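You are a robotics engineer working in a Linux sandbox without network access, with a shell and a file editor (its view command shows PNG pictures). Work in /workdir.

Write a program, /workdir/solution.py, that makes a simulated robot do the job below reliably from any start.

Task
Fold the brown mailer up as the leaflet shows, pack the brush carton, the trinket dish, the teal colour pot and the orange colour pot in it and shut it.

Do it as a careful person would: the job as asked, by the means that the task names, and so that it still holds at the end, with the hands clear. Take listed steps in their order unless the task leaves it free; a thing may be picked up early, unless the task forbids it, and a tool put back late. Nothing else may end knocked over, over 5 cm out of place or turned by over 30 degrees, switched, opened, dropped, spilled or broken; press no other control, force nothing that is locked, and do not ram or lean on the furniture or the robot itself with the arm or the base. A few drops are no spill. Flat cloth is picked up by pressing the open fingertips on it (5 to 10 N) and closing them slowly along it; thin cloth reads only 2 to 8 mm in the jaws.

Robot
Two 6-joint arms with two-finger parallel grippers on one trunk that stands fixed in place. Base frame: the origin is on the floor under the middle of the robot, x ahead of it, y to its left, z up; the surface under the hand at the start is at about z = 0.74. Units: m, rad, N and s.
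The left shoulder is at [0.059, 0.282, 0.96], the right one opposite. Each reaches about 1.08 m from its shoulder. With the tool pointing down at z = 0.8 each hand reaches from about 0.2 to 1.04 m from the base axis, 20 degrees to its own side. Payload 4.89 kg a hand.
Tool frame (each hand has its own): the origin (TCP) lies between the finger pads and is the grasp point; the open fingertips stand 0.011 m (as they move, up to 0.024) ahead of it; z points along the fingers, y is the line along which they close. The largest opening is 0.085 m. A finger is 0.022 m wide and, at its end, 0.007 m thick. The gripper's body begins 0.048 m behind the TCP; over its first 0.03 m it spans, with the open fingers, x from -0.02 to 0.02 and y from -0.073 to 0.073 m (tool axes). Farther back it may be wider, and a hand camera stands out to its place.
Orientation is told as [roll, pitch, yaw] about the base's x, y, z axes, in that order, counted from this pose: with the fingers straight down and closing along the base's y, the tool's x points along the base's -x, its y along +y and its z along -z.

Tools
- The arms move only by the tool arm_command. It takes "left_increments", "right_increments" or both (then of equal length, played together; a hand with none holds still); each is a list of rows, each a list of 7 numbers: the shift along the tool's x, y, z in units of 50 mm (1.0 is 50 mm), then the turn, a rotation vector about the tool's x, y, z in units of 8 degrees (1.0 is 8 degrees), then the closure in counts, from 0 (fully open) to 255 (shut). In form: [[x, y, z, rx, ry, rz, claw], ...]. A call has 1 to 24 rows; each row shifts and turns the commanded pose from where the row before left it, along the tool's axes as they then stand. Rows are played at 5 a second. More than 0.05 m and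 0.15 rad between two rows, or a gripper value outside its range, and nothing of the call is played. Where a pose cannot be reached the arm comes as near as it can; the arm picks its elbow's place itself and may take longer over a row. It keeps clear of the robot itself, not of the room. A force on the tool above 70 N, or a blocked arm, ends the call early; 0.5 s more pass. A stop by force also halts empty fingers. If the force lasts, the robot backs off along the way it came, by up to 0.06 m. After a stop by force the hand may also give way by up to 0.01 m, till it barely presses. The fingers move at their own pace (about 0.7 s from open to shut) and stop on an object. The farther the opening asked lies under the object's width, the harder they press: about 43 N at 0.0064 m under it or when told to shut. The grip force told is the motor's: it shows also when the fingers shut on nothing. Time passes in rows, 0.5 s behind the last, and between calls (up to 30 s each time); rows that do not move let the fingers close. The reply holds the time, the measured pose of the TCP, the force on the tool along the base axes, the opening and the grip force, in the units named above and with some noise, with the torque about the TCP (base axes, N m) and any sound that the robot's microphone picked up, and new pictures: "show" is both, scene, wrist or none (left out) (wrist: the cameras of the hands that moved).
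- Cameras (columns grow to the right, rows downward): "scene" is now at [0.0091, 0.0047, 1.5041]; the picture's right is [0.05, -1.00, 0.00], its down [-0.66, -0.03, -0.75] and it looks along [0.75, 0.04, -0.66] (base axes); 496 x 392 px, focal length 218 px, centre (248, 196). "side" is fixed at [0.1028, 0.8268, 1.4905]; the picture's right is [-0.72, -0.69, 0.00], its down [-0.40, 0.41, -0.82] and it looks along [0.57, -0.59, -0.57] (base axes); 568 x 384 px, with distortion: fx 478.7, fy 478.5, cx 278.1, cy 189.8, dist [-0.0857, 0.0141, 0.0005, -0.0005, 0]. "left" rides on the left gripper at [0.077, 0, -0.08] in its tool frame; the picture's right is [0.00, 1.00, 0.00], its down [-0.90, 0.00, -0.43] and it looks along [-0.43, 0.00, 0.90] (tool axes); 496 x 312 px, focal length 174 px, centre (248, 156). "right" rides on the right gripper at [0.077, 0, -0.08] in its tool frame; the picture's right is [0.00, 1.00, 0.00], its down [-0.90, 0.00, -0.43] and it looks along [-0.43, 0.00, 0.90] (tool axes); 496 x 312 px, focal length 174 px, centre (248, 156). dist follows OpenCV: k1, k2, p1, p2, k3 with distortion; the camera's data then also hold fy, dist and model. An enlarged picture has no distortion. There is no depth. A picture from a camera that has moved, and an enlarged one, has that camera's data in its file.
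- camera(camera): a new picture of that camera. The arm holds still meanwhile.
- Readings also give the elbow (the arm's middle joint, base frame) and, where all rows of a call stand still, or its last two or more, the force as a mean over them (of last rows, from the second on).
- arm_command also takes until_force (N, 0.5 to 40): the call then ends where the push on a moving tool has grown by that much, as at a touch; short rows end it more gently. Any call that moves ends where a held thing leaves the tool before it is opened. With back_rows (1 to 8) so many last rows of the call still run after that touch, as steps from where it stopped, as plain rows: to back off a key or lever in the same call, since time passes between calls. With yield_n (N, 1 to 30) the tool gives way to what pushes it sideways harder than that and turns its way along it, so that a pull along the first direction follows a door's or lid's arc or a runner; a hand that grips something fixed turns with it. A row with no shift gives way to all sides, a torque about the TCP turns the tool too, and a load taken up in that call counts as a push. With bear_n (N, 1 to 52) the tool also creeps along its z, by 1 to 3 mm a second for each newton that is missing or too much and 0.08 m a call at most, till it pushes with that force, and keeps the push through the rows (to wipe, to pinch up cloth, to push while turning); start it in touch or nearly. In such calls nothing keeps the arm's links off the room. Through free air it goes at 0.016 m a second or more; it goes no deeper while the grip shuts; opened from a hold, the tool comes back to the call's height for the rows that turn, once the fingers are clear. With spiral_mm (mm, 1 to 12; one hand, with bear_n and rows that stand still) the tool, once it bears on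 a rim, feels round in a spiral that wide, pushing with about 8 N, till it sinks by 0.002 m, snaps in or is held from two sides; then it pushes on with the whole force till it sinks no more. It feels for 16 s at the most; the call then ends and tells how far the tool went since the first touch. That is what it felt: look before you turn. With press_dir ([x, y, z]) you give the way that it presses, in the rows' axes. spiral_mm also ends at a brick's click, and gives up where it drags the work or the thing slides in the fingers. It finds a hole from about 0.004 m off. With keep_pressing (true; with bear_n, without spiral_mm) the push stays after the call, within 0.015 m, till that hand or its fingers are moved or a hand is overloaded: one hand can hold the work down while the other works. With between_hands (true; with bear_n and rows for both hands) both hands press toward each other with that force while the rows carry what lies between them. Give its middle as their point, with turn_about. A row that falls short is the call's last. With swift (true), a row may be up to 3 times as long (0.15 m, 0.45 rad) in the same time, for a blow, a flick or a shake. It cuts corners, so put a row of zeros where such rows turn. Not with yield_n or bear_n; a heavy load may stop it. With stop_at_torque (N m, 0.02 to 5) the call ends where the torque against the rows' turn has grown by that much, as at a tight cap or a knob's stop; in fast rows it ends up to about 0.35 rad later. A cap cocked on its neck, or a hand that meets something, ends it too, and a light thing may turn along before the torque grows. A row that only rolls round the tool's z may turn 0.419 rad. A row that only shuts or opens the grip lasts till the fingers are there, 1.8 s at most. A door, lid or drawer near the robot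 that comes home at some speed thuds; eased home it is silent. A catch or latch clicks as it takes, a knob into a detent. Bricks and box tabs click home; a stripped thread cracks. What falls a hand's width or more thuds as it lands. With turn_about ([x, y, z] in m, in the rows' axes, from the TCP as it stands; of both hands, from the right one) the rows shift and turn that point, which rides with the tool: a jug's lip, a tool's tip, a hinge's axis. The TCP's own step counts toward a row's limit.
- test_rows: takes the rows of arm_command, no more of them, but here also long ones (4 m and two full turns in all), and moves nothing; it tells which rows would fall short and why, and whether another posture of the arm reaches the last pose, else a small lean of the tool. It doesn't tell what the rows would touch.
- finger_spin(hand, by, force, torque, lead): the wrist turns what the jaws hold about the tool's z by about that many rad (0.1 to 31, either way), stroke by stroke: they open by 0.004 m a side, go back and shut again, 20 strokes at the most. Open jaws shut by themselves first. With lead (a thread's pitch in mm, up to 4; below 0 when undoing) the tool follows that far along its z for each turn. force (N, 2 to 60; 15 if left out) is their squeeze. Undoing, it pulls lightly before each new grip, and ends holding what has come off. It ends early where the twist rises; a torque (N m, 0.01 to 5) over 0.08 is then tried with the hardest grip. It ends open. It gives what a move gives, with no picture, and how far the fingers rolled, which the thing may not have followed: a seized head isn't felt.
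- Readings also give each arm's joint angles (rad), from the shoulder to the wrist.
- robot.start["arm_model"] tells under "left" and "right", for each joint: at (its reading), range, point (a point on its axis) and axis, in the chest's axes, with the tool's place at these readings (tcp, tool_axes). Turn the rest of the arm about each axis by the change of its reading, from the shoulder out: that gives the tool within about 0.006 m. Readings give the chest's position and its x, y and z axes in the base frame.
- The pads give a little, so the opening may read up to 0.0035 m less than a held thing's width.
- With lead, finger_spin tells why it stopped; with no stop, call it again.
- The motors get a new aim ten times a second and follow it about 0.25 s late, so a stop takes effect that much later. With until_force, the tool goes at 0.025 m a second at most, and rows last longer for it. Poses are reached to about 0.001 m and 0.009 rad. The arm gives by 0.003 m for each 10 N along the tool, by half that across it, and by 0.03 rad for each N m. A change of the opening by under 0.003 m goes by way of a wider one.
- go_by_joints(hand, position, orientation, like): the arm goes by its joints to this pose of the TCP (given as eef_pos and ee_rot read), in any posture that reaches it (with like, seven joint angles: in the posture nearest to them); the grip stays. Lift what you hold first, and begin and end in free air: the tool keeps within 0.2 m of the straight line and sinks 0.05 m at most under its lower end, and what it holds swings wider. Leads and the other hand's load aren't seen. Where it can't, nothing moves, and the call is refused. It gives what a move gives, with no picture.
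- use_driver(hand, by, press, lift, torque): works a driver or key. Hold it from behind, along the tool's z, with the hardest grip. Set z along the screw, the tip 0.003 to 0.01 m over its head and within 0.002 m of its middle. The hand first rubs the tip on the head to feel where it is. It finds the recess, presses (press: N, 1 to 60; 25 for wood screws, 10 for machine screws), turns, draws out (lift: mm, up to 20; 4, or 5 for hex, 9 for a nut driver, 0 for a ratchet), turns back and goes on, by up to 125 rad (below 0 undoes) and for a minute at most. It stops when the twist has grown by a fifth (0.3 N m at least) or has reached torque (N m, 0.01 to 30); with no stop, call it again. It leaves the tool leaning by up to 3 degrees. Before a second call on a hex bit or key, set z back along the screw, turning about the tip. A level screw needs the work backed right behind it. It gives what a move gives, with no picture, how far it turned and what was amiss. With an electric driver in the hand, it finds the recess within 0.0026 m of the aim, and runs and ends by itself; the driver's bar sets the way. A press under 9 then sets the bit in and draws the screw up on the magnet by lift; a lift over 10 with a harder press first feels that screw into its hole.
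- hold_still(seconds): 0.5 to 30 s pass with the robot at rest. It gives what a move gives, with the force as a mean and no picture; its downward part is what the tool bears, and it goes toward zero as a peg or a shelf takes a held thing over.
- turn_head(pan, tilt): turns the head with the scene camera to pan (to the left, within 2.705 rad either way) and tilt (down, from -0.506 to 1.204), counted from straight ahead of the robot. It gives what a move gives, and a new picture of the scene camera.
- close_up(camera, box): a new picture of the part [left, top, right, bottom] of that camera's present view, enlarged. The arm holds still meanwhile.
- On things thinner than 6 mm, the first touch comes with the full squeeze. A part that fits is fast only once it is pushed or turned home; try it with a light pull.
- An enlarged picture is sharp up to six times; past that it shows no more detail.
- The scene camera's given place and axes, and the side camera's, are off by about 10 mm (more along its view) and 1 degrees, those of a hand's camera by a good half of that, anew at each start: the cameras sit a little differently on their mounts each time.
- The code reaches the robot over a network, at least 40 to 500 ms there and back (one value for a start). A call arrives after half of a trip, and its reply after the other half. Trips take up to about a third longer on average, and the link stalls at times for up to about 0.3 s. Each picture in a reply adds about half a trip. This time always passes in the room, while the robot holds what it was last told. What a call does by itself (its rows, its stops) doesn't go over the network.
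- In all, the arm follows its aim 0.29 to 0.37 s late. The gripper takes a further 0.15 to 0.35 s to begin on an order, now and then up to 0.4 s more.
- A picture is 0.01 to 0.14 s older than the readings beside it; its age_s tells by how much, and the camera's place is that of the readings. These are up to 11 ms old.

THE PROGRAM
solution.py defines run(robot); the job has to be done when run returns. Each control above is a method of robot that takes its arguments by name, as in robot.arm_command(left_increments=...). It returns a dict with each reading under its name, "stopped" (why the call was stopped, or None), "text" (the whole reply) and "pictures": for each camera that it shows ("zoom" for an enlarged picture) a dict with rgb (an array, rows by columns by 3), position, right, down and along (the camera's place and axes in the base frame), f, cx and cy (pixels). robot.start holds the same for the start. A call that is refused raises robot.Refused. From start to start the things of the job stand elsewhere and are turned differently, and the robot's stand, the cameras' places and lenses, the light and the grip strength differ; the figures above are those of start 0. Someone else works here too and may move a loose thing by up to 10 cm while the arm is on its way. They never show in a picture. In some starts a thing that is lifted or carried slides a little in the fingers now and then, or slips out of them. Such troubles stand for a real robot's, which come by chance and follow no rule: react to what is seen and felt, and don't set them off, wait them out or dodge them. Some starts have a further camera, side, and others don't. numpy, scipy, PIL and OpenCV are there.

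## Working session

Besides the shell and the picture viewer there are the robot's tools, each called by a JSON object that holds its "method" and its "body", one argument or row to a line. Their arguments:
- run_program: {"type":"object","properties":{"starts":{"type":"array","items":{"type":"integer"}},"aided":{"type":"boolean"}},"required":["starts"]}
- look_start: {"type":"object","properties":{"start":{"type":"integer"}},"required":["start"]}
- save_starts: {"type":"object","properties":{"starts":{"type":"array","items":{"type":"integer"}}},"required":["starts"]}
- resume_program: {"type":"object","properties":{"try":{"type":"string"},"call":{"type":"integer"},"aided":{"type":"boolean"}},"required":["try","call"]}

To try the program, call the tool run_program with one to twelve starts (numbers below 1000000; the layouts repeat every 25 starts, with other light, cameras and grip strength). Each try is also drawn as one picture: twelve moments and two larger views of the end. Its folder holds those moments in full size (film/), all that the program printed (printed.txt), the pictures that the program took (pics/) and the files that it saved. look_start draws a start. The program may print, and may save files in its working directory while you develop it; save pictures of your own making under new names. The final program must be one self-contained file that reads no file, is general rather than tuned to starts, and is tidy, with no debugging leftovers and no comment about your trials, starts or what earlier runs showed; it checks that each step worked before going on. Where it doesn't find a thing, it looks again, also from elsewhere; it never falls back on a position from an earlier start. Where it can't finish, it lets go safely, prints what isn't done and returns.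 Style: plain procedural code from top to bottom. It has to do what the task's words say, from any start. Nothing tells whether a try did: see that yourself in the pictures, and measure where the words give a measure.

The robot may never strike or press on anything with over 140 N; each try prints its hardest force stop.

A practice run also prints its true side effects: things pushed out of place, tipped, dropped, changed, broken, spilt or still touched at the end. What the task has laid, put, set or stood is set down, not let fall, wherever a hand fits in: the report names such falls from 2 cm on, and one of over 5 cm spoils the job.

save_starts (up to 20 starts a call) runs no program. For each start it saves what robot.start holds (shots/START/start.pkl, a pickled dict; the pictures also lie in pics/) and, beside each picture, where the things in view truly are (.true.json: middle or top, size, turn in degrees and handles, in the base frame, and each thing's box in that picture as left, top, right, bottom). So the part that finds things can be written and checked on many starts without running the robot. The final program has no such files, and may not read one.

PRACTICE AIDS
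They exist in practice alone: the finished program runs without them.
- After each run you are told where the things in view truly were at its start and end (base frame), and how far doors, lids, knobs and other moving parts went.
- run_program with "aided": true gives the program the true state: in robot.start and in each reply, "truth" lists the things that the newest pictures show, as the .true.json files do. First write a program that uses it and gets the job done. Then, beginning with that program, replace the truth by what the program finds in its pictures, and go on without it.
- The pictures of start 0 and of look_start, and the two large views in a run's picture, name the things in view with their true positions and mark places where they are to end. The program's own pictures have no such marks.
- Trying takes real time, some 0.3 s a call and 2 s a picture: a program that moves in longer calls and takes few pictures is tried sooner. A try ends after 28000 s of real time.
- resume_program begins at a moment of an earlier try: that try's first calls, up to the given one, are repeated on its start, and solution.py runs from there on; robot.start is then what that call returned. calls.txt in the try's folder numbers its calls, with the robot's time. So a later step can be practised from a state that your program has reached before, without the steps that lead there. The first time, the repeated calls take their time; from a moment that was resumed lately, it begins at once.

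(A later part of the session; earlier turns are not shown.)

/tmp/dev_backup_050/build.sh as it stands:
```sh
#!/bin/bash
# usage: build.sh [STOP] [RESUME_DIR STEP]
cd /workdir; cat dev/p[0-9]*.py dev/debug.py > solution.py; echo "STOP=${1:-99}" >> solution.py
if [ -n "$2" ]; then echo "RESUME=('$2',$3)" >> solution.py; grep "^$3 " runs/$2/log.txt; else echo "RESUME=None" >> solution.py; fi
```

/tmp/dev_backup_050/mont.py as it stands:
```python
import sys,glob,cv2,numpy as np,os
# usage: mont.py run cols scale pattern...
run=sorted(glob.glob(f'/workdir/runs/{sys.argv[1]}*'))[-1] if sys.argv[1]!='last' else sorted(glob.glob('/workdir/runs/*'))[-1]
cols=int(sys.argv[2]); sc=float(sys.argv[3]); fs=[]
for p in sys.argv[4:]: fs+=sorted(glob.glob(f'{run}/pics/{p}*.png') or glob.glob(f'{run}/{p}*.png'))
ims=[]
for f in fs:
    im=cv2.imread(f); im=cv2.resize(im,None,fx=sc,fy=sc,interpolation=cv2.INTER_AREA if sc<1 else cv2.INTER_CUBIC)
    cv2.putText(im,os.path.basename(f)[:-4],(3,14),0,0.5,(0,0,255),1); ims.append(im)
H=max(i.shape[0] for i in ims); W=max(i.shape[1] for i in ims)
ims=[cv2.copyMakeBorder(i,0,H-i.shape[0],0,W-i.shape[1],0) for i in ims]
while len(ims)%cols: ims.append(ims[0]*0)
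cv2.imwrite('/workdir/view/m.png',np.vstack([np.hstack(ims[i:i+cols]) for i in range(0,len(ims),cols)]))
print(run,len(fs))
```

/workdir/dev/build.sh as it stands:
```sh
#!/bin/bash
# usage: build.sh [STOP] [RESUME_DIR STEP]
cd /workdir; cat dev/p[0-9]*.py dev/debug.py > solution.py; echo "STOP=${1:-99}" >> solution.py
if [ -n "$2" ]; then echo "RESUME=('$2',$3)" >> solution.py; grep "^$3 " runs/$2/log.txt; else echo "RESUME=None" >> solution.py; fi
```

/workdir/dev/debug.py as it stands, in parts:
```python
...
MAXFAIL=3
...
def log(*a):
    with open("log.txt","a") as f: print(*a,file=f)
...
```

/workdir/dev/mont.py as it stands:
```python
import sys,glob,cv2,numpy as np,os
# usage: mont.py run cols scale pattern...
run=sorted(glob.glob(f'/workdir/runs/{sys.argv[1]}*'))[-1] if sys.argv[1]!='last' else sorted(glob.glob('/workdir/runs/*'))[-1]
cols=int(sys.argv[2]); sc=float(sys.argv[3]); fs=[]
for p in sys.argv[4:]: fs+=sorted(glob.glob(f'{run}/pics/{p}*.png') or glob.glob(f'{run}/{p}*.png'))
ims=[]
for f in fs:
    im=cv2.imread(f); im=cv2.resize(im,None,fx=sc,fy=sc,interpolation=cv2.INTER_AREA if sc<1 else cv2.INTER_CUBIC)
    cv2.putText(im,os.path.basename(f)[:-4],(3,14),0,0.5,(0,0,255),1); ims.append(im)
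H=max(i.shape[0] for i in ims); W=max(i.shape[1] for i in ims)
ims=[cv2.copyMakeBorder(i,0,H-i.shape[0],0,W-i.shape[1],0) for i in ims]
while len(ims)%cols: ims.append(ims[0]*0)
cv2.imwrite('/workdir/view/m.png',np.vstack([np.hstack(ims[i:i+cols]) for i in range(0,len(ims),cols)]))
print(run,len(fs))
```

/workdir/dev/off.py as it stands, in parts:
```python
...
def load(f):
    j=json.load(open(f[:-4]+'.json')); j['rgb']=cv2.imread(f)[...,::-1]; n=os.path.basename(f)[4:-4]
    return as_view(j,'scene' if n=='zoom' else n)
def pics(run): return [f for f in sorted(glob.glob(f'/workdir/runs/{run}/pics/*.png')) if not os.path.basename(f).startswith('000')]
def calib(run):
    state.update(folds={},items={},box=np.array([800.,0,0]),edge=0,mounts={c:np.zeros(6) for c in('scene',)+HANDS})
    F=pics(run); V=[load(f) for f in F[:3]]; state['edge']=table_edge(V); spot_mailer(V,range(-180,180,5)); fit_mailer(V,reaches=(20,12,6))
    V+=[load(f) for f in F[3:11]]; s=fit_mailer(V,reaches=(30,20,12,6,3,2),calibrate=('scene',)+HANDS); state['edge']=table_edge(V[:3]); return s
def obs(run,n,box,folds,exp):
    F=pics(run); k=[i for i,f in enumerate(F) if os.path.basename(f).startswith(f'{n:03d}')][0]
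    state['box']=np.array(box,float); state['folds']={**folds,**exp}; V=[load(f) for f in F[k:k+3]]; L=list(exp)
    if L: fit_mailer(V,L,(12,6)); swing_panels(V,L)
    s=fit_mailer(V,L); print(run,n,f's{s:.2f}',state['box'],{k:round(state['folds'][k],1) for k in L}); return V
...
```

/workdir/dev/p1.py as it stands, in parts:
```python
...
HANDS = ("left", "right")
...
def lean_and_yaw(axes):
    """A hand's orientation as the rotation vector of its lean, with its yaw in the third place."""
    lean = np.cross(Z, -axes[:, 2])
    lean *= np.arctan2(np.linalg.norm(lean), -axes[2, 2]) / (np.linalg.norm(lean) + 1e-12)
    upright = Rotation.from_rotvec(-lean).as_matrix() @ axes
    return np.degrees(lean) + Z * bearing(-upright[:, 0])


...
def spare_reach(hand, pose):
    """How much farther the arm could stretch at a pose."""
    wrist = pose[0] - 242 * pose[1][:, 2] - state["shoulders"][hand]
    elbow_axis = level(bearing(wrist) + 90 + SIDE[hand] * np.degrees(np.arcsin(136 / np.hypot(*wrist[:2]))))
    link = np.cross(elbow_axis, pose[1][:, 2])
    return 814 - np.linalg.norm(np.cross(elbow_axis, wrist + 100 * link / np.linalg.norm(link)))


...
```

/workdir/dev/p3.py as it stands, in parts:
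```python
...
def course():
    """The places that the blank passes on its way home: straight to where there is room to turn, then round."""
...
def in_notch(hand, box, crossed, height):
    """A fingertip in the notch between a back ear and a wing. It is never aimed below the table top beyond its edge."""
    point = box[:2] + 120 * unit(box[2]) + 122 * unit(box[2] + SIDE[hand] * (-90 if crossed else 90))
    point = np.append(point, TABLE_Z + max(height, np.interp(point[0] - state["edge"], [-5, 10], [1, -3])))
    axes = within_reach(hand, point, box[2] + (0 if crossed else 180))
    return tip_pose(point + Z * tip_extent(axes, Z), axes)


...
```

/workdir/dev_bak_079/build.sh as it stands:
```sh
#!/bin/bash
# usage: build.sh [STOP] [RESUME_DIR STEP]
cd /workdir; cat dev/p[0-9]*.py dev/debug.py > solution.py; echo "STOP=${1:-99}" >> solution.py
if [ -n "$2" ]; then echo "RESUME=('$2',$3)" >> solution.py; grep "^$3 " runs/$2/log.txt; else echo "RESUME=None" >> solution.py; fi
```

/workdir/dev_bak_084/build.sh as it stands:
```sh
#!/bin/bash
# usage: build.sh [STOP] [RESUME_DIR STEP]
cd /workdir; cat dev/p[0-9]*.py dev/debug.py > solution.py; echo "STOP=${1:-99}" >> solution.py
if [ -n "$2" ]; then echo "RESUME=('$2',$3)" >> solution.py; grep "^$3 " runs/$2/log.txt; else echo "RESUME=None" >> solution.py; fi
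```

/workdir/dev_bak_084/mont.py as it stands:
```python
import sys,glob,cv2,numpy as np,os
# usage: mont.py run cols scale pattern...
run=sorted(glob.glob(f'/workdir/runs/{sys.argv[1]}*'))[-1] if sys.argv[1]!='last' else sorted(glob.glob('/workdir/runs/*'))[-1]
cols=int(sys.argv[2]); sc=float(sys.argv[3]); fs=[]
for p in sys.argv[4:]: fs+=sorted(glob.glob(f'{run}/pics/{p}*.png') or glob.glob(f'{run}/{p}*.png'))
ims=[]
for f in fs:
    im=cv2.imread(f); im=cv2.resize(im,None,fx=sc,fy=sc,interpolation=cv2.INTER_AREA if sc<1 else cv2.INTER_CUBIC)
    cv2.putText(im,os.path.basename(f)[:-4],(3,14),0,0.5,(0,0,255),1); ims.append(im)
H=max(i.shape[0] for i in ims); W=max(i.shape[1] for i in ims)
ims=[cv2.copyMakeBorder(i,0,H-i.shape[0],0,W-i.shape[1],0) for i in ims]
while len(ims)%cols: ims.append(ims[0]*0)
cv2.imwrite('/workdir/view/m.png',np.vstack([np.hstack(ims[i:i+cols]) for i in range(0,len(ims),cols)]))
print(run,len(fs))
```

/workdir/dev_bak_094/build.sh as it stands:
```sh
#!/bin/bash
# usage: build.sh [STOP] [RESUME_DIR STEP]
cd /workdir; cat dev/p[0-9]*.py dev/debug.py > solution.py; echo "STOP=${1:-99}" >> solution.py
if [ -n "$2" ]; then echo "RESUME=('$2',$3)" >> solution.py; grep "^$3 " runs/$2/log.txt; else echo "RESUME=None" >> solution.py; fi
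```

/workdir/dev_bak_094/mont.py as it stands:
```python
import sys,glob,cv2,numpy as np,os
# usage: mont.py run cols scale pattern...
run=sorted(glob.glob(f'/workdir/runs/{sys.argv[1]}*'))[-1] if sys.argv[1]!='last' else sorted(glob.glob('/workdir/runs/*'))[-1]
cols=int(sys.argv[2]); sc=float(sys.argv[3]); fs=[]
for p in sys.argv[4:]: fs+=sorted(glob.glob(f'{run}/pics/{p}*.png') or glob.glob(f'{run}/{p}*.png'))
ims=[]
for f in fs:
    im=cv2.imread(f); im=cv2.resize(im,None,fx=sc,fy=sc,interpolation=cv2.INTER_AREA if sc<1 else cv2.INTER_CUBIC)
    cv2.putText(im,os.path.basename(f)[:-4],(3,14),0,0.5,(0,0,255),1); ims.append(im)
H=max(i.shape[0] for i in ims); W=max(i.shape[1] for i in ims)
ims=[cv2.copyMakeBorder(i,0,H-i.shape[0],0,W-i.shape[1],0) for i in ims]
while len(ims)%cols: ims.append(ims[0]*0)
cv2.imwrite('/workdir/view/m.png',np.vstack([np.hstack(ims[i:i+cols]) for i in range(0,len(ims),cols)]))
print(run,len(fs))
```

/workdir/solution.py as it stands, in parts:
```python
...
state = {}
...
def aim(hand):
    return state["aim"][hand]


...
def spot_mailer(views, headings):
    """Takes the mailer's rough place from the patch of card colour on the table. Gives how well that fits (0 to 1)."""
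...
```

View /workdir/view/a.png

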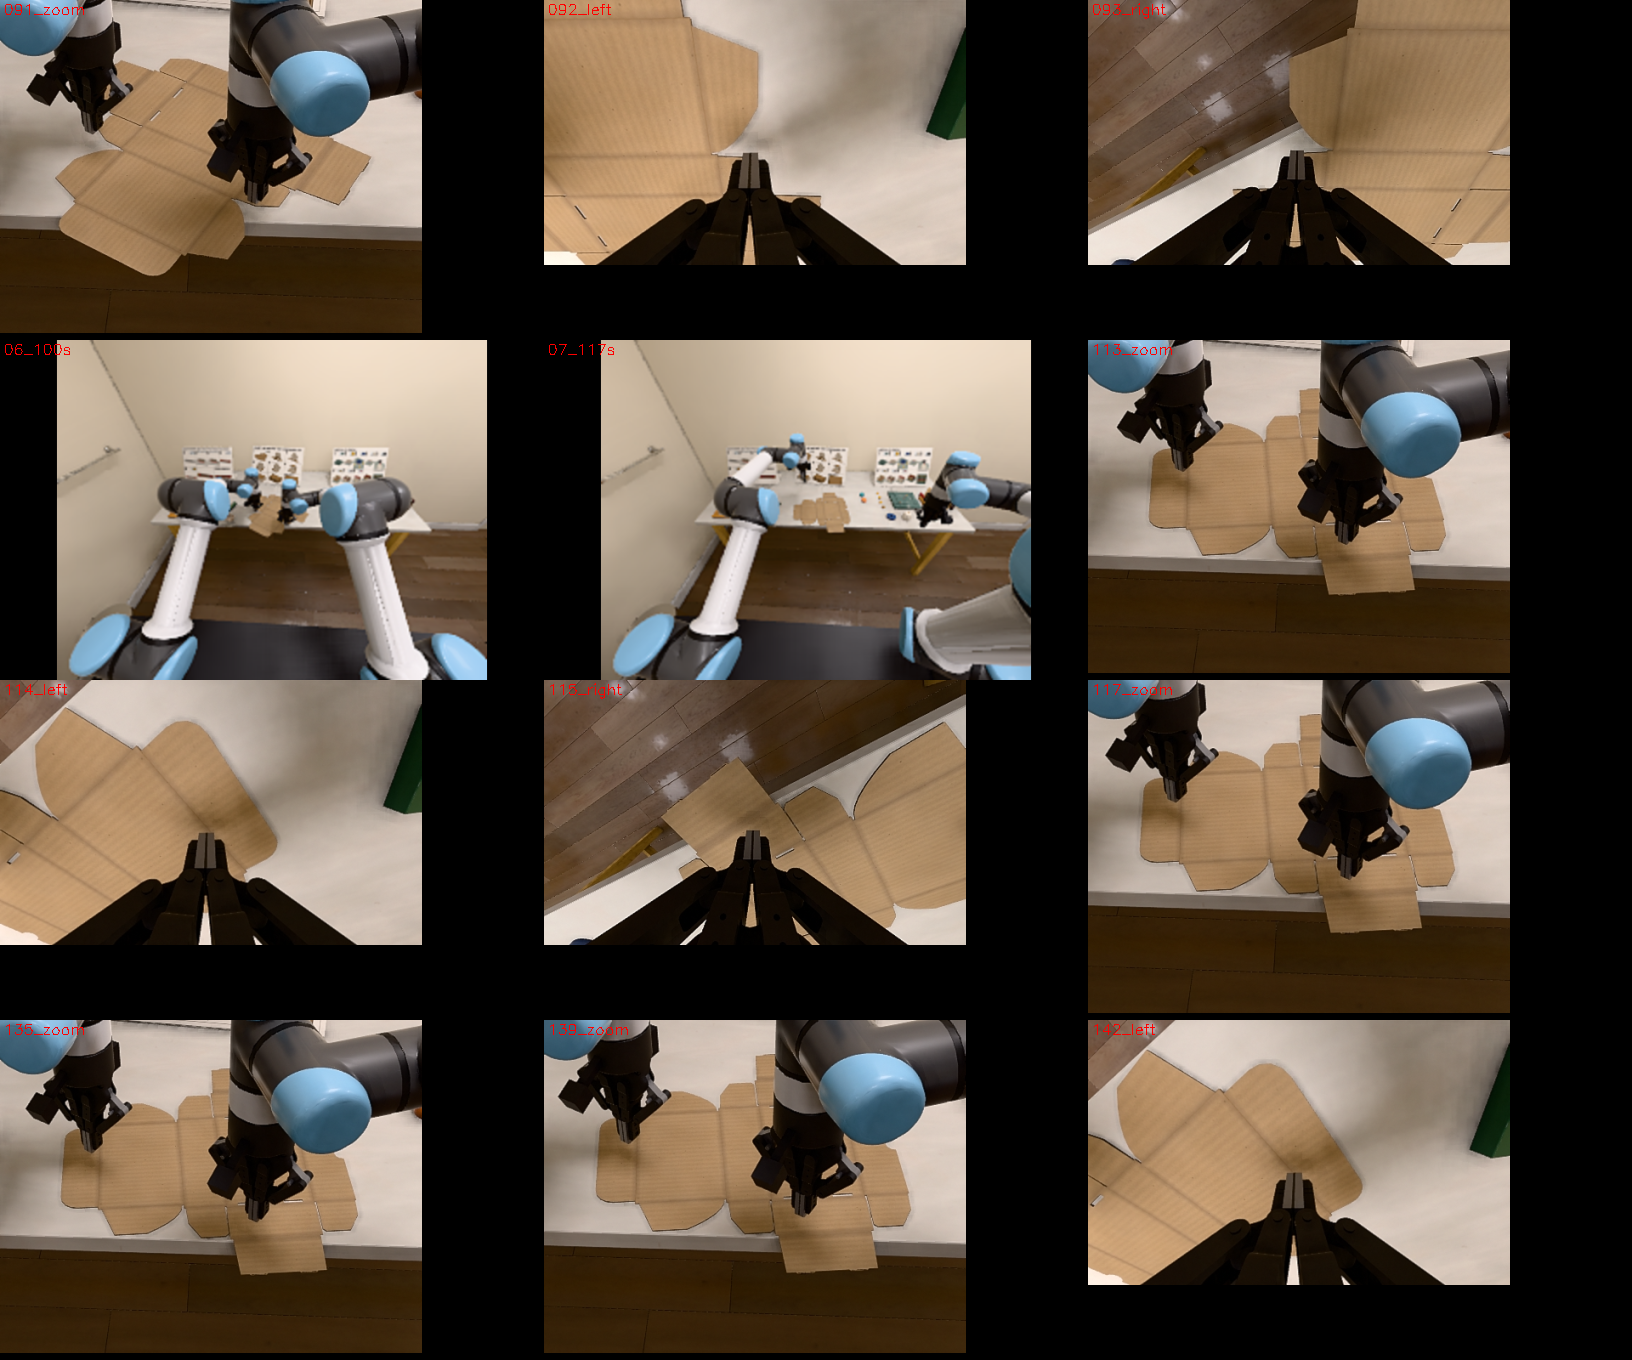

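View /workdir/view/m.png

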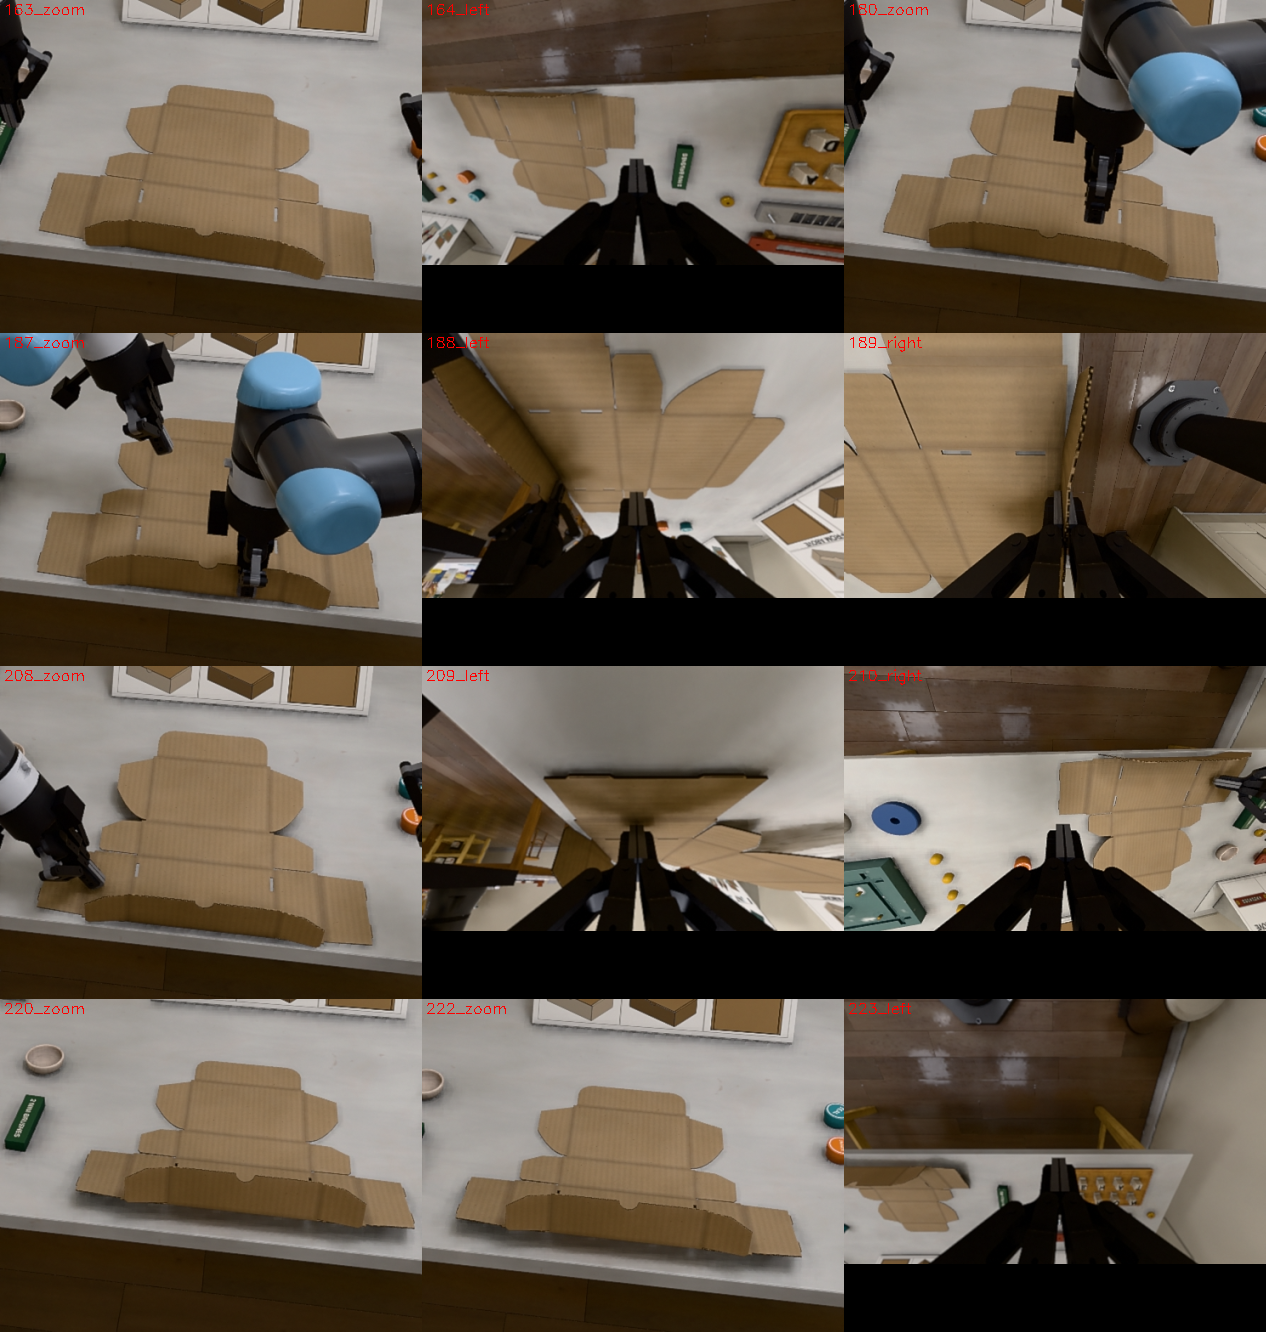

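```bash
cd /workdir && cp -r dev dev_bak_095 && cp solution.py solution_095.py && grep -h "crease_back" runs/0[789]*/log.txt | grep "bw=" | grep -o "bw=[0-9/]*" | sort | uniq -c | tr '\n' ' '; cat > /tmp/a.py <<'E'
exec(open('/workdir/dev/off.py').read())
r='095_start21'; print(calib(r),state['edge'],state['box'])
f={'front wall':86,'left front ear':-10,'right front ear':-10}
obs(r,163,(714,-31,0),{},f); obs(r,208,state['box'],state['folds'],{'back wall':22})
r='095_start20'; print(calib(r),state['edge'],state['box'])
b=state['box']; F=pics(r); k=[i for i,f in enumerate(F) if os.path.basename(f).startswith('116')][0]
V=[load(f) for f in F[k:k+3]]
print(spot_mailer(V,b[2]+np.arange(-60,61,4)),state['box'])
print(spot_mailer(V,range(-180,180,5)),state['box'])
obs(r,119,(848,-62,96),{},{})
state['shoulders']=pickle.load(open('/workdir/runs/078_start116/state17.pkl','rb'))[0]['shoulders']; print(state['shoulders'])
E
python /tmp/a.py
```

```text
      1 bw=22/22       4 bw=24/24       2 bw=25/24      10 bw=25/25       3 bw=26/25       7 bw=26/26       1 bw=27/26 0.9659755449229134 646.0 [ 859.2    3.6 -166.8]
095_start21 163 s0.95 [707.5 -22.   -2.7] {'front wall': np.float64(82.5), 'left front ear': np.float64(-8.5), 'right front ear': np.float64(-6.7)}
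095_start21 208 s0.88 [712.7 -31.1  -0.2] {'back wall': np.float64(16.0)}
0.934757505773672 696.0 [870.3  -3.9 150.3]
0.6410052329301834 [805.   20.  166.3]
0.671031653881073 [695.  -5.  35.]
095_start20 119 s0.81 [848.5 -61.2  96.2] {}
{'left': array([ 60. , 419.8, 960. ]), 'right': array([  60. , -420.2,  960. ])}
```

{"method": "save_starts", "body": {
  "starts": [20]
}}

```text
shots/20: start.pkl, pics/000_scene.true.json, pics/000_right.true.json, pics/000_left.true.json, pics/000_side.true.json
```

```bash
cd /workdir && cat > /tmp/a.py <<'E'
exec(open('/workdir/dev/off.py').read())
r='095_start20'; calib(r)
state['shoulders']=pickle.load(open('/workdir/runs/078_start116/state17.pkl','rb'))[0]['shoulders']
state['home']=np.array([state['edge']+62,0,0.])
for b in [b for b in course() if abs(b[2])>76]:
    s=f"{b} "
    for h in HANDS:
        p=in_notch(h,b,True,-3); s+=f"{h} {p[0]} ly{lean_and_yaw(p[1])} sp{spare_reach(h,p):.0f} "
    print(s)
E
python /tmp/a.py; python - <<'E'
import glob,json
for k in range(25):
    f=glob.glob(f'/workdir/shots/{k}/pics/000_scene.true.json')
    if f:
        T=json.load(open(f[0])); T=T if isinstance(T,list) else T.get('things',T)
        d={t['name']:t for t in T}
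        print(k,d['brown mailer']['centre'][:2],round(d['brown mailer']['yaw']+90),d.get('letter d block',{}).get('centre',[0])[0],end=' | ')
E
```

```text
[870.3  -3.9 150.3] left [826.5 161.6 760.9] ly[  0.   -0.  -29.7] sp115 right [705.6 -50.4 761. ] ly[  0.   -0.  -29.7] sp181 
[871.6  -6.9 150.3] left [827.8 158.6 760.9] ly[  0.   -0.  -29.7] sp113 right [706.9 -53.4 760.9] ly[  0.   -0.  -29.7] sp181 
[872.9  -9.8 150.3] left [829.1 155.6 760.9] ly[  0.   -0.  -29.7] sp111 right [708.2 -56.3 760.9] ly[  0.   -0.  -29.7] sp182 
[874.2 -12.8 150.3] left [830.4 152.6 760.9] ly[  0.   -0.  -29.7] sp109 right [709.5 -59.3 760.9] ly[  0.   -0.  -29.7] sp182 
[875.5 -15.8 150.3] left [831.7 149.6 760.9] ly[  0.   -0.  -29.7] sp106 right [710.8 -62.3 760.9] ly[  0.   -0.  -29.7] sp182 
[876.8 -18.8 150.3] left [833.  146.6 760.9] ly[  0.   -0.  -29.7] sp104 right [712.1 -65.3 760.9] ly[  0.   -0.  -29.7] sp183 
[878.1 -21.8 150.3] left [834.3 143.6 760.9] ly[  0.   -0.  -29.7] sp102 right [713.4 -68.3 760.9] ly[  0.   -0.  -29.7] sp183 
[879.4 -24.8 150.3] left [835.7 140.7 760.9] ly[  0.   -0.  -29.7] sp100 right [714.7 -71.3 760.9] ly[  0.   -0.  -29.7] sp183 
[878.1 -27.  147.3] left [842.9 140.5 760.9] ly[  0.   -0.  -32.7] sp93 right [711.2 -65.  760.9] ly[  0.   -0.  -32.7] sp183 
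[876.7 -29.1 144.4] left [850.1 139.9 760.9] ly[  0.   -0.  -35.6] sp86 right [708.1 -58.5 760.9] ly[  0.   -0.  -35.6] sp183 
[875.1 -31.2 141.5] left [857.3 139.  760.9] ly[  0.   -0.  -38.5] sp78 right [705.2 -51.8 761.1] ly[  0.   -0.  -38.5] sp182 
[873.5 -33.1 138.5] left [864.4 137.8 760.9] ly[  0.   -0.  -41.5] sp71 right [702.7 -45.  761.8] ly[  0.   -0.  -41.5] sp181 
[871.7 -35.  135.6] left [871.4 136.1 760.9] ly[  0.   -0.  -44.4] sp64 right [700.6 -38.1 762.3] ly[  0.   -0.  -44.4] sp179 
[869.9 -36.8 132.6] left [878.4 134.1 760.9] ly[  0.   -0.  -47.4] sp57 right [698.8 -31.1 762.8] ly[  0.   -0.  -47.4] sp177 
[867.9 -38.5 129.7] left [885.2 131.8 760.9] ly[  0.   -0.  -50.3] sp49 right [697.4 -24.  763.2] ly[  0.   -0.  -50.3] sp174 
[865.9 -40.1 126.7] left [891.9 129.1 760.9] ly[  0.   -0.  -53.3] sp42 right [696.4 -16.8 763.5] ly[  0.   -0.  -53.3] sp171 
[863.8 -41.6 123.8] left [898.5 126.  760.9] ly[  0.   -0.  -56.2] sp35 right [695.7  -9.6 763.7] ly[  0.   -0.  -56.2] sp168 
[861.6 -42.9 120.8] left [904.9 122.6 760.9] ly[  0.   -0.  -59.2] sp28 right [695.4  -2.4 763.7] ly[  0.   -0.  -59.2] sp164 
[859.4 -44.2 117.9] left [911.1 118.9 760.9] ly[  0.   -0.  -62.1] sp20 right [695.4   4.8 763.7] ly[  0.   -0.  -62.1] sp160 
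[857.1 -45.3 114.9] left [917.1 114.9 760.9] ly[  0.   -0.  -65.1] sp13 right [695.9  12.1 763.6] ly[  0.   -0.  -65.1] sp156 
[854.7 -46.4 112. ] left [922.1 110.9 761.3] ly[ -0.7  -1.9 -68. ] sp16 right [696.7  19.2 763.4] ly[  0.  -0. -68.] sp151 
[852.3 -47.3 109. ] left [927.3 106.4 761.5] ly[ -1.   -2.8 -71. ] sp14 right [697.8  26.4 763.1] ly[  0.  -0. -71.] sp146 
[849.9 -48.  106.1] left [931.9 101.8 761.9] ly[ -1.7  -4.7 -73.9] sp16 right [699.4  33.4 762.7] ly[  0.   -0.  -73.9] sp140 
[847.4 -48.7 103.1] left [936.5  96.8 762. ] ly[ -2.1  -5.6 -76.9] sp14 right [701.3  40.4 762.2] ly[  0.   -0.  -76.9] sp135 
[844.9 -49.2 100.2] left [941.   91.5 762.1] ly[ -2.4  -6.6 -79.8] sp12 right [703.5  47.3 761.6] ly[  0.   -0.  -79.8] sp129 
[842.3 -49.6  97.2] left [944.7  86.2 762.4] ly[ -3.2  -8.4 -82.8] sp15 right [706.1  54.  760.9] ly[  0.   -0.  -82.8] sp123 
[839.8 -49.9  94.3] left [948.5  80.4 762.5] ly[ -3.6  -9.3 -85.7] sp13 right [709.1  60.7 760.9] ly[  0.   -0.  -85.7] sp116 
[836.5 -50.   91.4] left [951.3  74.5 762.5] ly[ -4.  -10.3 -88.6] sp12 right [711.7  67.1 760.9] ly[  0.   -0.  -88.6] sp110 
[830.6 -50.   88.4] left [951.2  68.4 762.5] ly[ -4.4 -11.2 -91.6] sp14 right [712.   73.4 760.9] ly[  0.   -0.  -91.6] sp106 
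[824.7 -49.8  85.5] left [950.8  62.1 762.5] ly[ -4.8 -12.1 -94.5] sp16 right [712.6  79.4 760.9] ly[  0.   -0.  -94.5] sp102 
[818.8 -49.6  82.5] left [950.4  55.5 762.4] ly[ -4.9 -12.  -97.5] sp14 right [713.5  85.3 760.9] ly[  0.   -0.  -97.5] sp98 
[813.  -49.2  79.6] left [949.7  48.8 762.3] ly[  -5.   -12.  -100.4] sp12 right [714.7  90.9 760.9] ly[   0.    -0.  -100.4] sp93 
[807.1 -48.6  76.6] left [948.3  42.1 762.3] ly[  -5.5  -12.9 -103.4] sp15 right [716.2  96.3 760.9] ly[   0.    -0.  -103.4] sp89 
0 [0.752, 0.048] -4 0.68 | 1 [0.758, -0.063] 14 0 | 2 [0.772, -0.011] -1 0.68 | 3 [0.86, -0.097] 178 0 | 4 [0.76, -0.075] 15 0 | 5 [0.848, 0.089] 205 0 | 6 [0.814, -0.205] 104 0.73 | 7 [0.838, 0.059] 177 0.73 | 8 [0.753, 0.037] 22 0 | 9 [0.782, -0.054] -12 0.68 | 10 [0.758, 0.024] 9 0 | 11 [0.8, 0.021] 234 0 | 12 [0.74, -0.017] 9 0 | 13 [0.889, -0.032] 159 0 | 14 [0.78, 0.056] -35 0.68 | 15 [0.729, -0.059] 26 0.68 | 16 [0.704, -0.083] 1 0.68 | 17 [0.787, -0.038] 32 0 | 18 [0.725, 0.008] -35 0 | 19 [0.732, -0.045] 0 0 | 20 [0.87, -0.004] 151 0.78 | 
```

```bash
cd /workdir && dev/build.sh 4 && cat >> solution.py <<'E'
_note=note
def note(r):
    if r.get("stopped") or "short" in r.get("text",""): log(r["text"][:1800]); log("aim",{h:(aim(h)[0],lean_and_yaw(aim(h)[1])) for h in HANDS})
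    return _note(r)
TRACE=("steer",); MAXFAIL=0
E
```

```text
(no output)
```

{"method": "run_program", "body": {
  "starts": [20],
  "aided": true
}}

```text
start 20: the program ran to its end; ended at 107 s after 78 calls; force stops 0; side effects: kit box left dust is still touched; picture: runs/097_start20/film.png
truly, at the start (base frame, m): brown mailer middle [0.87, -0.004, 0.741], turned 61.0 degrees; brush carton middle [0.856, 0.34, 0.749], turned 159.0 degrees; brown mailer inside top [0.867, -0.002, 0.742], turned 61.0 degrees; trinket dish middle [0.82, 0.246, 0.75], turned 45.0 degrees; colour pot middle [1.019, -0.293, 0.75], turned 148.0 degrees; colour pot middle [0.952, -0.299, 0.75], turned -118.0 degrees; brown mailer tuck flap middle [0.658, 0.116, 0.741], turned to -0.0 degrees (shut 90.0, open 0.0); brown mailer right lid wing middle [0.775, 0.167, 0.741], turned to 0.0 degrees (shut 90.0, open 0.0); brown mailer lid middle [0.727, 0.077, 0.741], turned to -0.0 degrees (shut 90.0, open 0.0); letter d block middle [0.78, 0.505, 0.76], turned 94.0 degrees; letter e block middle [0.78, 0.555, 0.76], turned -93.0 degrees; brown mailer left lid wing middle [0.674, -0.011, 0.741], turned to 0.0 degrees (shut 90.0, open 0.0); brown mailer right back ear middle [0.855, 0.134, 0.741], turned to 0.0 degrees (shut 90.0, open 0.0); letter a block middle [0.84, 0.505, 0.76], turned -85.0 degrees; brown mailer back wall middle [0.798, 0.037, 0.741], turned to -0.0 degrees (shut 90.0, open 0.0)
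truly, at the end (base frame, m): brown mailer middle [0.847, -0.062, 0.741], turned 6.0 degrees; brush carton middle [0.856, 0.34, 0.749], turned 159.0 degrees; brown mailer inside top [0.847, -0.058, 0.742], turned 6.0 degrees; trinket dish middle [0.745, 0.321, 0.75], turned 43.0 degrees; colour pot middle [1.019, -0.293, 0.75], turned 148.0 degrees; colour pot middle [0.952, -0.299, 0.75], turned -118.0 degrees; brown mailer left lid wing middle [0.728, 0.093, 0.741], turned to -0.0 degrees (shut 90.0, open 0.0); brown mailer right back ear middle [0.951, 0.031, 0.741], turned to 0.0 degrees (shut 90.0, open 0.0); brown mailer right lid wing middle [0.932, 0.115, 0.741], turned to 0.1 degrees (shut 90.0, open 0.0); brown mailer left back ear middle [0.726, 0.007, 0.741], turned to 0.1 degrees (shut 90.0, open 0.0); brown mailer right outer wall middle [0.965, -0.049, 0.741], turned to 0.0 degrees (shut 90.0, open 0.0); brown mailer back wall middle [0.839, 0.021, 0.741], turned to -0.0 degrees (shut 90.0, open 0.0); brown mailer lid middle [0.83, 0.102, 0.741], turned to 0.0 degrees (shut 90.0, open 0.0); brown mailer right wall top middle [0.994, -0.046, 0.741], turned to -0.0 degrees (shut 90.0, open 0.0); brown mailer right inner wall middle [1.022, -0.043, 0.741], turned to -0.0 degrees (shut 90.0, open 0.0); brown mailer left outer wall middle [0.73, -0.074, 0.741], turned to 0.0 degrees (shut 90.0, open 0.0)
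truly, parts that move: brown mailer tuck flap turns from 90 (shut) to 0 (open) degrees: -0 at the start, -0 to -0 on the way, -0 at the end; brown mailer right lid wing turns from 90 (shut) to 0 (open) degrees: 0 at the start, 0 to 0.1 on the way, 0.1 at the end; brown mailer lid turns from 90 (shut) to 0 (open) degrees: -0 at the start, -0 to -0 on the way, 0 at the end; brown mailer left lid wing turns from 90 (shut) to 0 (open) degrees: 0 at the start, -0.2 to 0 on the way, -0 at the end; brown mailer right back ear turns from 90 (shut) to 0 (open) degrees: 0 at the start, 0 to 0 on the way, 0 at the end; brown mailer back wall turns from 90 (shut) to 0 (open) degrees: -0 at the start, -0 to -0 on the way, -0 at the end; brown mailer left back ear turns from 90 (shut) to 0 (open) degrees: 0 at the start, 0 to 0.1 on the way, 0.1 at the end; brown mailer left outer wall turns from 90 (shut) to 0 (open) degrees: -0 at the start, -0 to -0 on the way, 0 at the end
TROUBLE stopped in row 6 (left hand): the arm was blocked (hand on something outside); the commanded pose is now the measured one
```

```bash
cd /workdir && cat runs/096_start20/log.txt | cut -c1-300
```

```text
cat: runs/096_start20/log.txt: No such file or directory
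```

```bash
cd /workdir && cat runs/097_start20/log.txt | cut -c1-300; python - <<'E'
import json
T=json.load(open('/workdir/shots/20/pics/000_scene.true.json')); T=T if isinstance(T,list) else T.get('things',T)
for t in T:
    if 'mailer' not in t['name'] and 'block' not in t['name']: print(t['name'],t.get('centre'),t.get('size'),t.get('yaw'))
E
```

```text
0 calibrate #0 t0
  o1 #33 calibrate s0.94 [869.9  -3.9 150.4] e[-0.1  0.1 -0.6]
1 take_stock #33 t56
  o2 #40 take_stock s0.97 [869.8  -3.9 150.4] e[-0.2  0.1 -0.6]
2 make_room #43 t58
  o3 #50 make_room s0.96 [869.7  -4.  150.5] e[-0.3  0.  -0.5]
   PP park trinket dish [820.7 245.4   0. ]
   pick trinket dish [820.1 245.8   0. ] cam -180 z26 w57.1
  o4 #68 make_room s0.97 [869.9  -4.1 150.5] e[-0.1 -0.1 -0.5]
3 bring_home #68 t86
  o5 #74 bring_home s0.95 [869.6  -3.9 150.5] e[-0.3  0.2 -0.1]
    steer:1002 l d[-0.1  0.1  2.9] f[-1.1  2.2  5.6] l0 r d[ 0.2 -0.3  2.6] f[-4.  -0.1  7.5] l0
   !! #78 steer:1002 stopped in row 6 (left hand): the arm was blocked (hand on something outside); the commanded pose is now the m stopped in row 6 (left hand): the arm was blocked (hand on something outside); the commanded pose is now the measured one
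time_s: 106.7
left_eef_pos: [0.9497, 0.071, 0.7648]
left_ee_rot: [0.18, -0.068, -1.566]
left_wrist_force: [0.6, -3.4, 4.7]
left_moment: [-0.03, 0.0, -0.03]
left_width: 0.0
left_gripper_force: 22.5
left_joint angles: [0.227, 1.356, 0.0, 0.386, 1.934, 1.546, -1.33]
left_elbow: [0.4624, 0.319, 1.0495]
right_eef_pos: [0.7122, 0.0688, 0.7658]
right_ee_rot: [-0.005, -0.002, -1.557]
right_wrist_force: [0.4, 1.3, 2.1]
right_moment: [0.04, -0.03, 0.01]
right_width: 0.0002
right_gripper_force: 21.1
right_joint angles: [0.478, 1.0, 0.0, 1.051, 2.046, 1.569, 2.033]
right_elbow: [0.3755, -0.2503, 1.1927]
left joints allow a turn about the tool's z of: [1.571, -4.363]
right joints allow a turn about the tool's z of: [0.873, -5.061]
chest position: [-0.0001, -0.0, 0.9602]
chest axes: [[1.0, 0.0, 0.0002], [0.0, 1.0, 0.0], [-0.0002, 0.0, 1.0]]
head pan, tilt: [0.065, 0.756]
stops so far: 1
stopped in row 6 (left hand): the arm was blocked (hand on something outside); the commanded pose is now the measured one
aim {'left': (array([936.3,  97. , 762. ]), array([ -2.1,  -5.6, -76.7])), 'right': (array([701.2,  40.1, 762.2]), array([  0. ,  -0. , -76.7]))}
   XX #78 stopped in row 6 (left hand): the arm was blocked (hand on something outside); the commanded pose is now the measured one [0.0, 0.2] [ 0.6 -3.4  4.7] [0.4 1.3 2.1]
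   TT stopped in row 6 (left hand): the arm was blocked (hand on something outside); the commanded pose is now the measured one
end 106.7
brush carton [0.856, 0.34, 0.749] [0.095, 0.028, 0.018] 159.0
trinket dish [0.82, 0.246, 0.75] [0.058, 0.055, 0.02] 45.0
colour pot [1.019, -0.293, 0.75] [0.037, 0.037, 0.021] 148.0
colour pot [0.952, -0.299, 0.75] [0.037, 0.037, 0.021] -118.0
```

View /workdir/runs/097_start20/film.png

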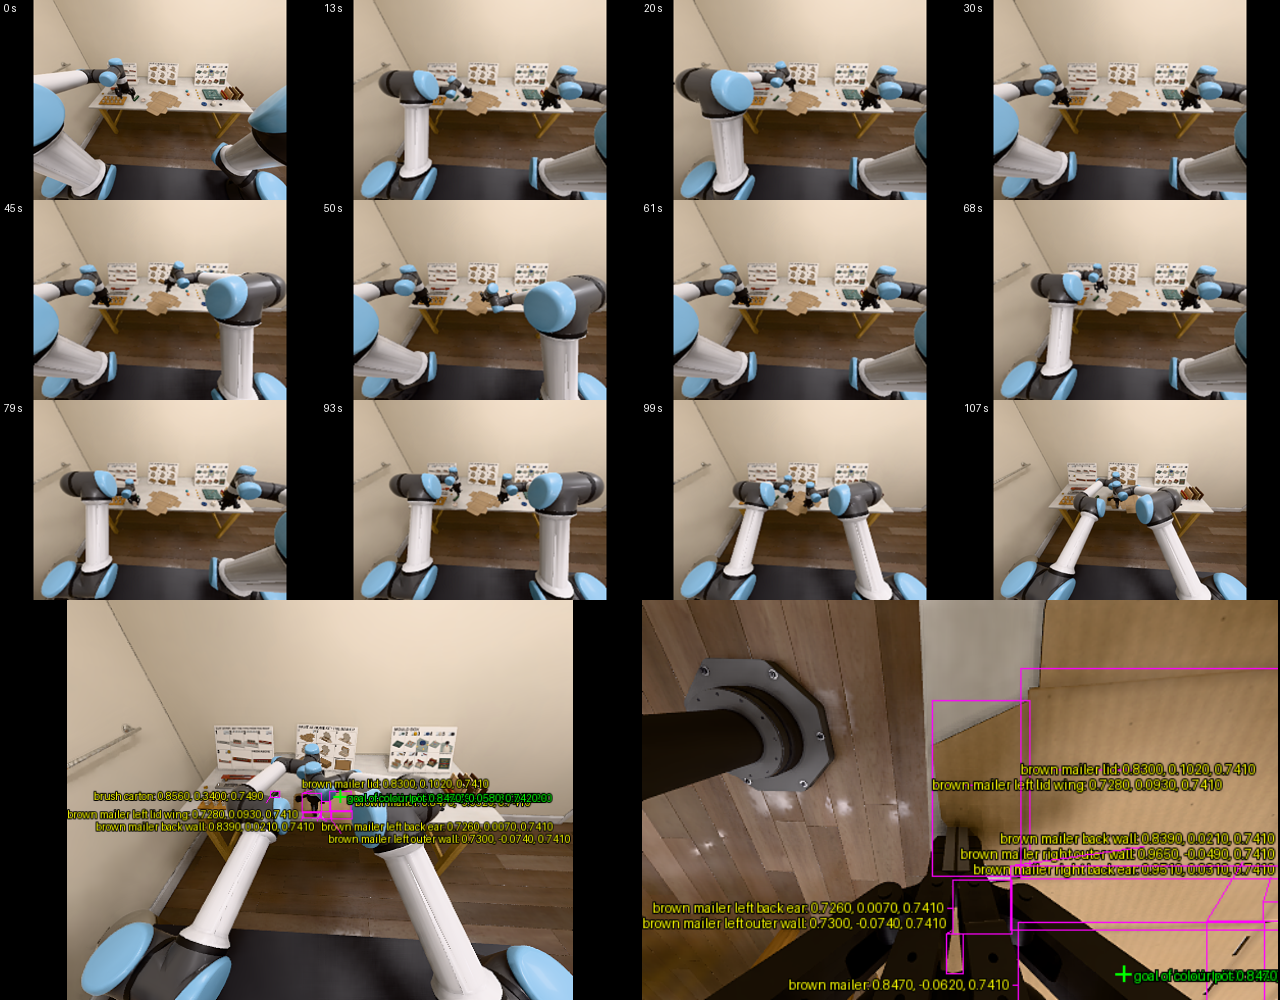

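```bash
cd /workdir && grep -h "raise_front" runs/0[789]*/log.txt | grep -o " fw=[0-9/]*" | sort | uniq -c | tr '\n' ' '; echo; grep -h "fold_back_wa" runs/0[789]*/log.txt | grep -o "bw=[0-9/]* lid=[-0-9/]* fw=[0-9/]*" | sort | uniq -c | tr '\n' ' '; echo; ls runs/095_start23/pics | grep png | grep zoom | tr '\n' ' ' | sed 's/_zoom.png//g'; echo;  ls runs/095_start161/pics | grep png | grep zoom | tr '\n' ' ' | sed 's/_zoom.png//g'
```

```text
      1  fw=107       1  fw=79       3  fw=80       5  fw=81       9  fw=82       9  fw=83 
      1 bw=93 lid=-0 fw=96       1 bw=93 lid=-1 fw=87       1 bw=93 lid=-1 fw=92       1 bw=94 lid=-1 fw=86       1 bw=94 lid=-1 fw=87       6 bw=94 lid=-1 fw=88       2 bw=94 lid=-1 fw=91       1 bw=94 lid=-2 fw=87       1 bw=94 lid=-2 fw=90       1 bw=95 lid=-0 fw=88       1 bw=95 lid=-1 fw=79       1 bw=95 lid=-1 fw=85       1 bw=95 lid=-1 fw=89       1 bw=95 lid=-1 fw=93       1 bw=95 lid=-2 fw=86       2 bw=95 lid=-2 fw=88       1 bw=95 lid=-2 fw=89       1 bw=95 lid=-2 fw=90       1 bw=95 lid=-2 fw=91       1 bw=96 lid=-1 fw=85       2 bw=96 lid=-2 fw=88 
002 003 004 039 043 044 045 046 049 050 051 053 055 056 057 075 076 077 078 085 098 104 115 119 120 121 122 127 144 149 150 151 152 156 167 171 179 199 218 226 227 228 229 233 256 260 261 262 263 267 272 291 296 297 298 299 303 307 327 331 332 333 334 338 342 354 395 399 400 401 402 406 410 422 461 465 466 467 468 479 494 532 540 578 587 588 589 590 599 614 651 660 669 670 671 672 681 697 698 699 700 715 716 717 718 727 742 754 758 771 775 776 777 778 782 791 795 811 815 819 843 847 854 
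002 003 004 040 044 045 046 047 051 052 053 055 056 057 058 077 078 079 081 100 101 102 103 110 122 129 140 147 157 161 162 163 164 169 185 190 191 192 193 197 202 209 229 248 252 253 254 255 260 264 284 288 289 290 291 295 299 319 323 324 325 326 331 335 347 392 399 400 401 402 406 410 413 414 415 416 454 458 459 460 461 465 469 481 519 523 524 525 526 535 550 551 552 553 562 580 581 582 583 592 602 603 604 605 620 635 636 637 638 648 662 675 679 692 696 697 698 699 703 707 723 727 731 755 759 766 
```

```bash
cd /workdir && cat > /tmp/a.py <<'E'
exec(open('/workdir/dev/off.py').read())
r='095_start23'; print(calib(r),state['edge'],state['box'])
f={'front wall':84,'left front ear':-10,'right front ear':-10}
obs(r,144,(660,0,0),{},f); obs(r,199,state['box'],state['folds'],{'back wall':22})
E2={"back wall": 92, "lid": 0, "front wall": 93, **{f"{hand} {end} ear": -20 for hand in HANDS for end in ("front", "back")}}
obs(r,218,state['box'],state['folds'],E2)
obs(r,233,state['box'],state['folds'],{'back wall':92})
obs(r,256,state['box'],state['folds'],E2)
r='095_start161'; print(calib(r),state['edge'],state['box'])
F={'front wall':88,'back wall':92,'lid':0,**{f'{h} {e} ear':90 for h in HANDS for e in('front','back')}}
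obs(r,335,(708,-30,0),F,{})
state["folds"].update({f"left {panel}": 90 for panel in ("wall top", "inner wall", "front ear", "back ear")})
b=state['box']
obs(r,392,b,state['folds'],{"left outer wall": 90, "back wall": 90, "lid": 0})
obs(r,406,state['box'],state['folds'],{"left outer wall": state['folds']["left outer wall"]})
obs(r,454,state['box'],state['folds'],{"left outer wall": 90, "back wall": 90, "lid": 0})
E
python /tmp/a.py | sed 's/np.float64//g'; python dev/mont.py 095_start23 3 0.8 199_zoom 218_zoom 256_zoom && cp view/m.png view/a.png && python dev/mont.py 095_start161 3 0.8 392_zoom 393 394 406_zoom 410_zoom 454_zoom && python - <<'E'
import cv2,numpy as np
a,b=cv2.imread('/workdir/view/a.png'),cv2.imread('/workdir/view/m.png'); W=max(a.shape[1],b.shape[1])
cv2.imwrite('/workdir/view/m.png',np.vstack([cv2.copyMakeBorder(i,0,0,0,W-i.shape[1],0) for i in (a,b)]))
E
```

```text
0.9698564593301435 596.0 [782.6  62.4 -37.2]
095_start23 144 s0.95 [654.2  17.6  -4.5] {'front wall': (81.6), 'left front ear': (-6.7), 'right front ear': (-6.0)}
095_start23 199 s0.81 [655.3  -2.8  -0.4] {'back wall': (24.6)}
095_start23 218 s0.95 [656.1  -2.3  -0.2] {'back wall': (92.3), 'lid': (0.1), 'front wall': (86.9), 'left front ear': (-10.3), 'left back ear': (-15.4), 'right front ear': (-10.4), 'right back ear': (-15.7)}
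095_start23 233 s0.96 [656.2  -2.3  -0.2] {'back wall': (92.2)}
095_start23 256 s0.97 [656.9  -1.6  -0.2] {'back wall': (94.0), 'lid': (-0.6), 'front wall': (86.1), 'left front ear': (-13.3), 'left back ear': (-18.8), 'right front ear': (-14.2), 'right back ear': (-19.1)}
0.9237179487179488 646.0 [ 800.1   21.2 -126. ]
095_start161 335 s0.56 [709.2 -28.6  -0.9] {}
095_start161 392 s0.77 [711.1 -28.4  -1. ] {'left outer wall': (51.6), 'back wall': (85.8), 'lid': (1.1)}
095_start161 406 s0.78 [711.2 -28.5  -1. ] {'left outer wall': (51.5)}
095_start161 454 s0.90 [712.4 -28.7  -0.9] {'left outer wall': (89.6), 'back wall': (84.1), 'lid': (1.1)}
/workdir/runs/095_start23 3
/workdir/runs/095_start161 6
```

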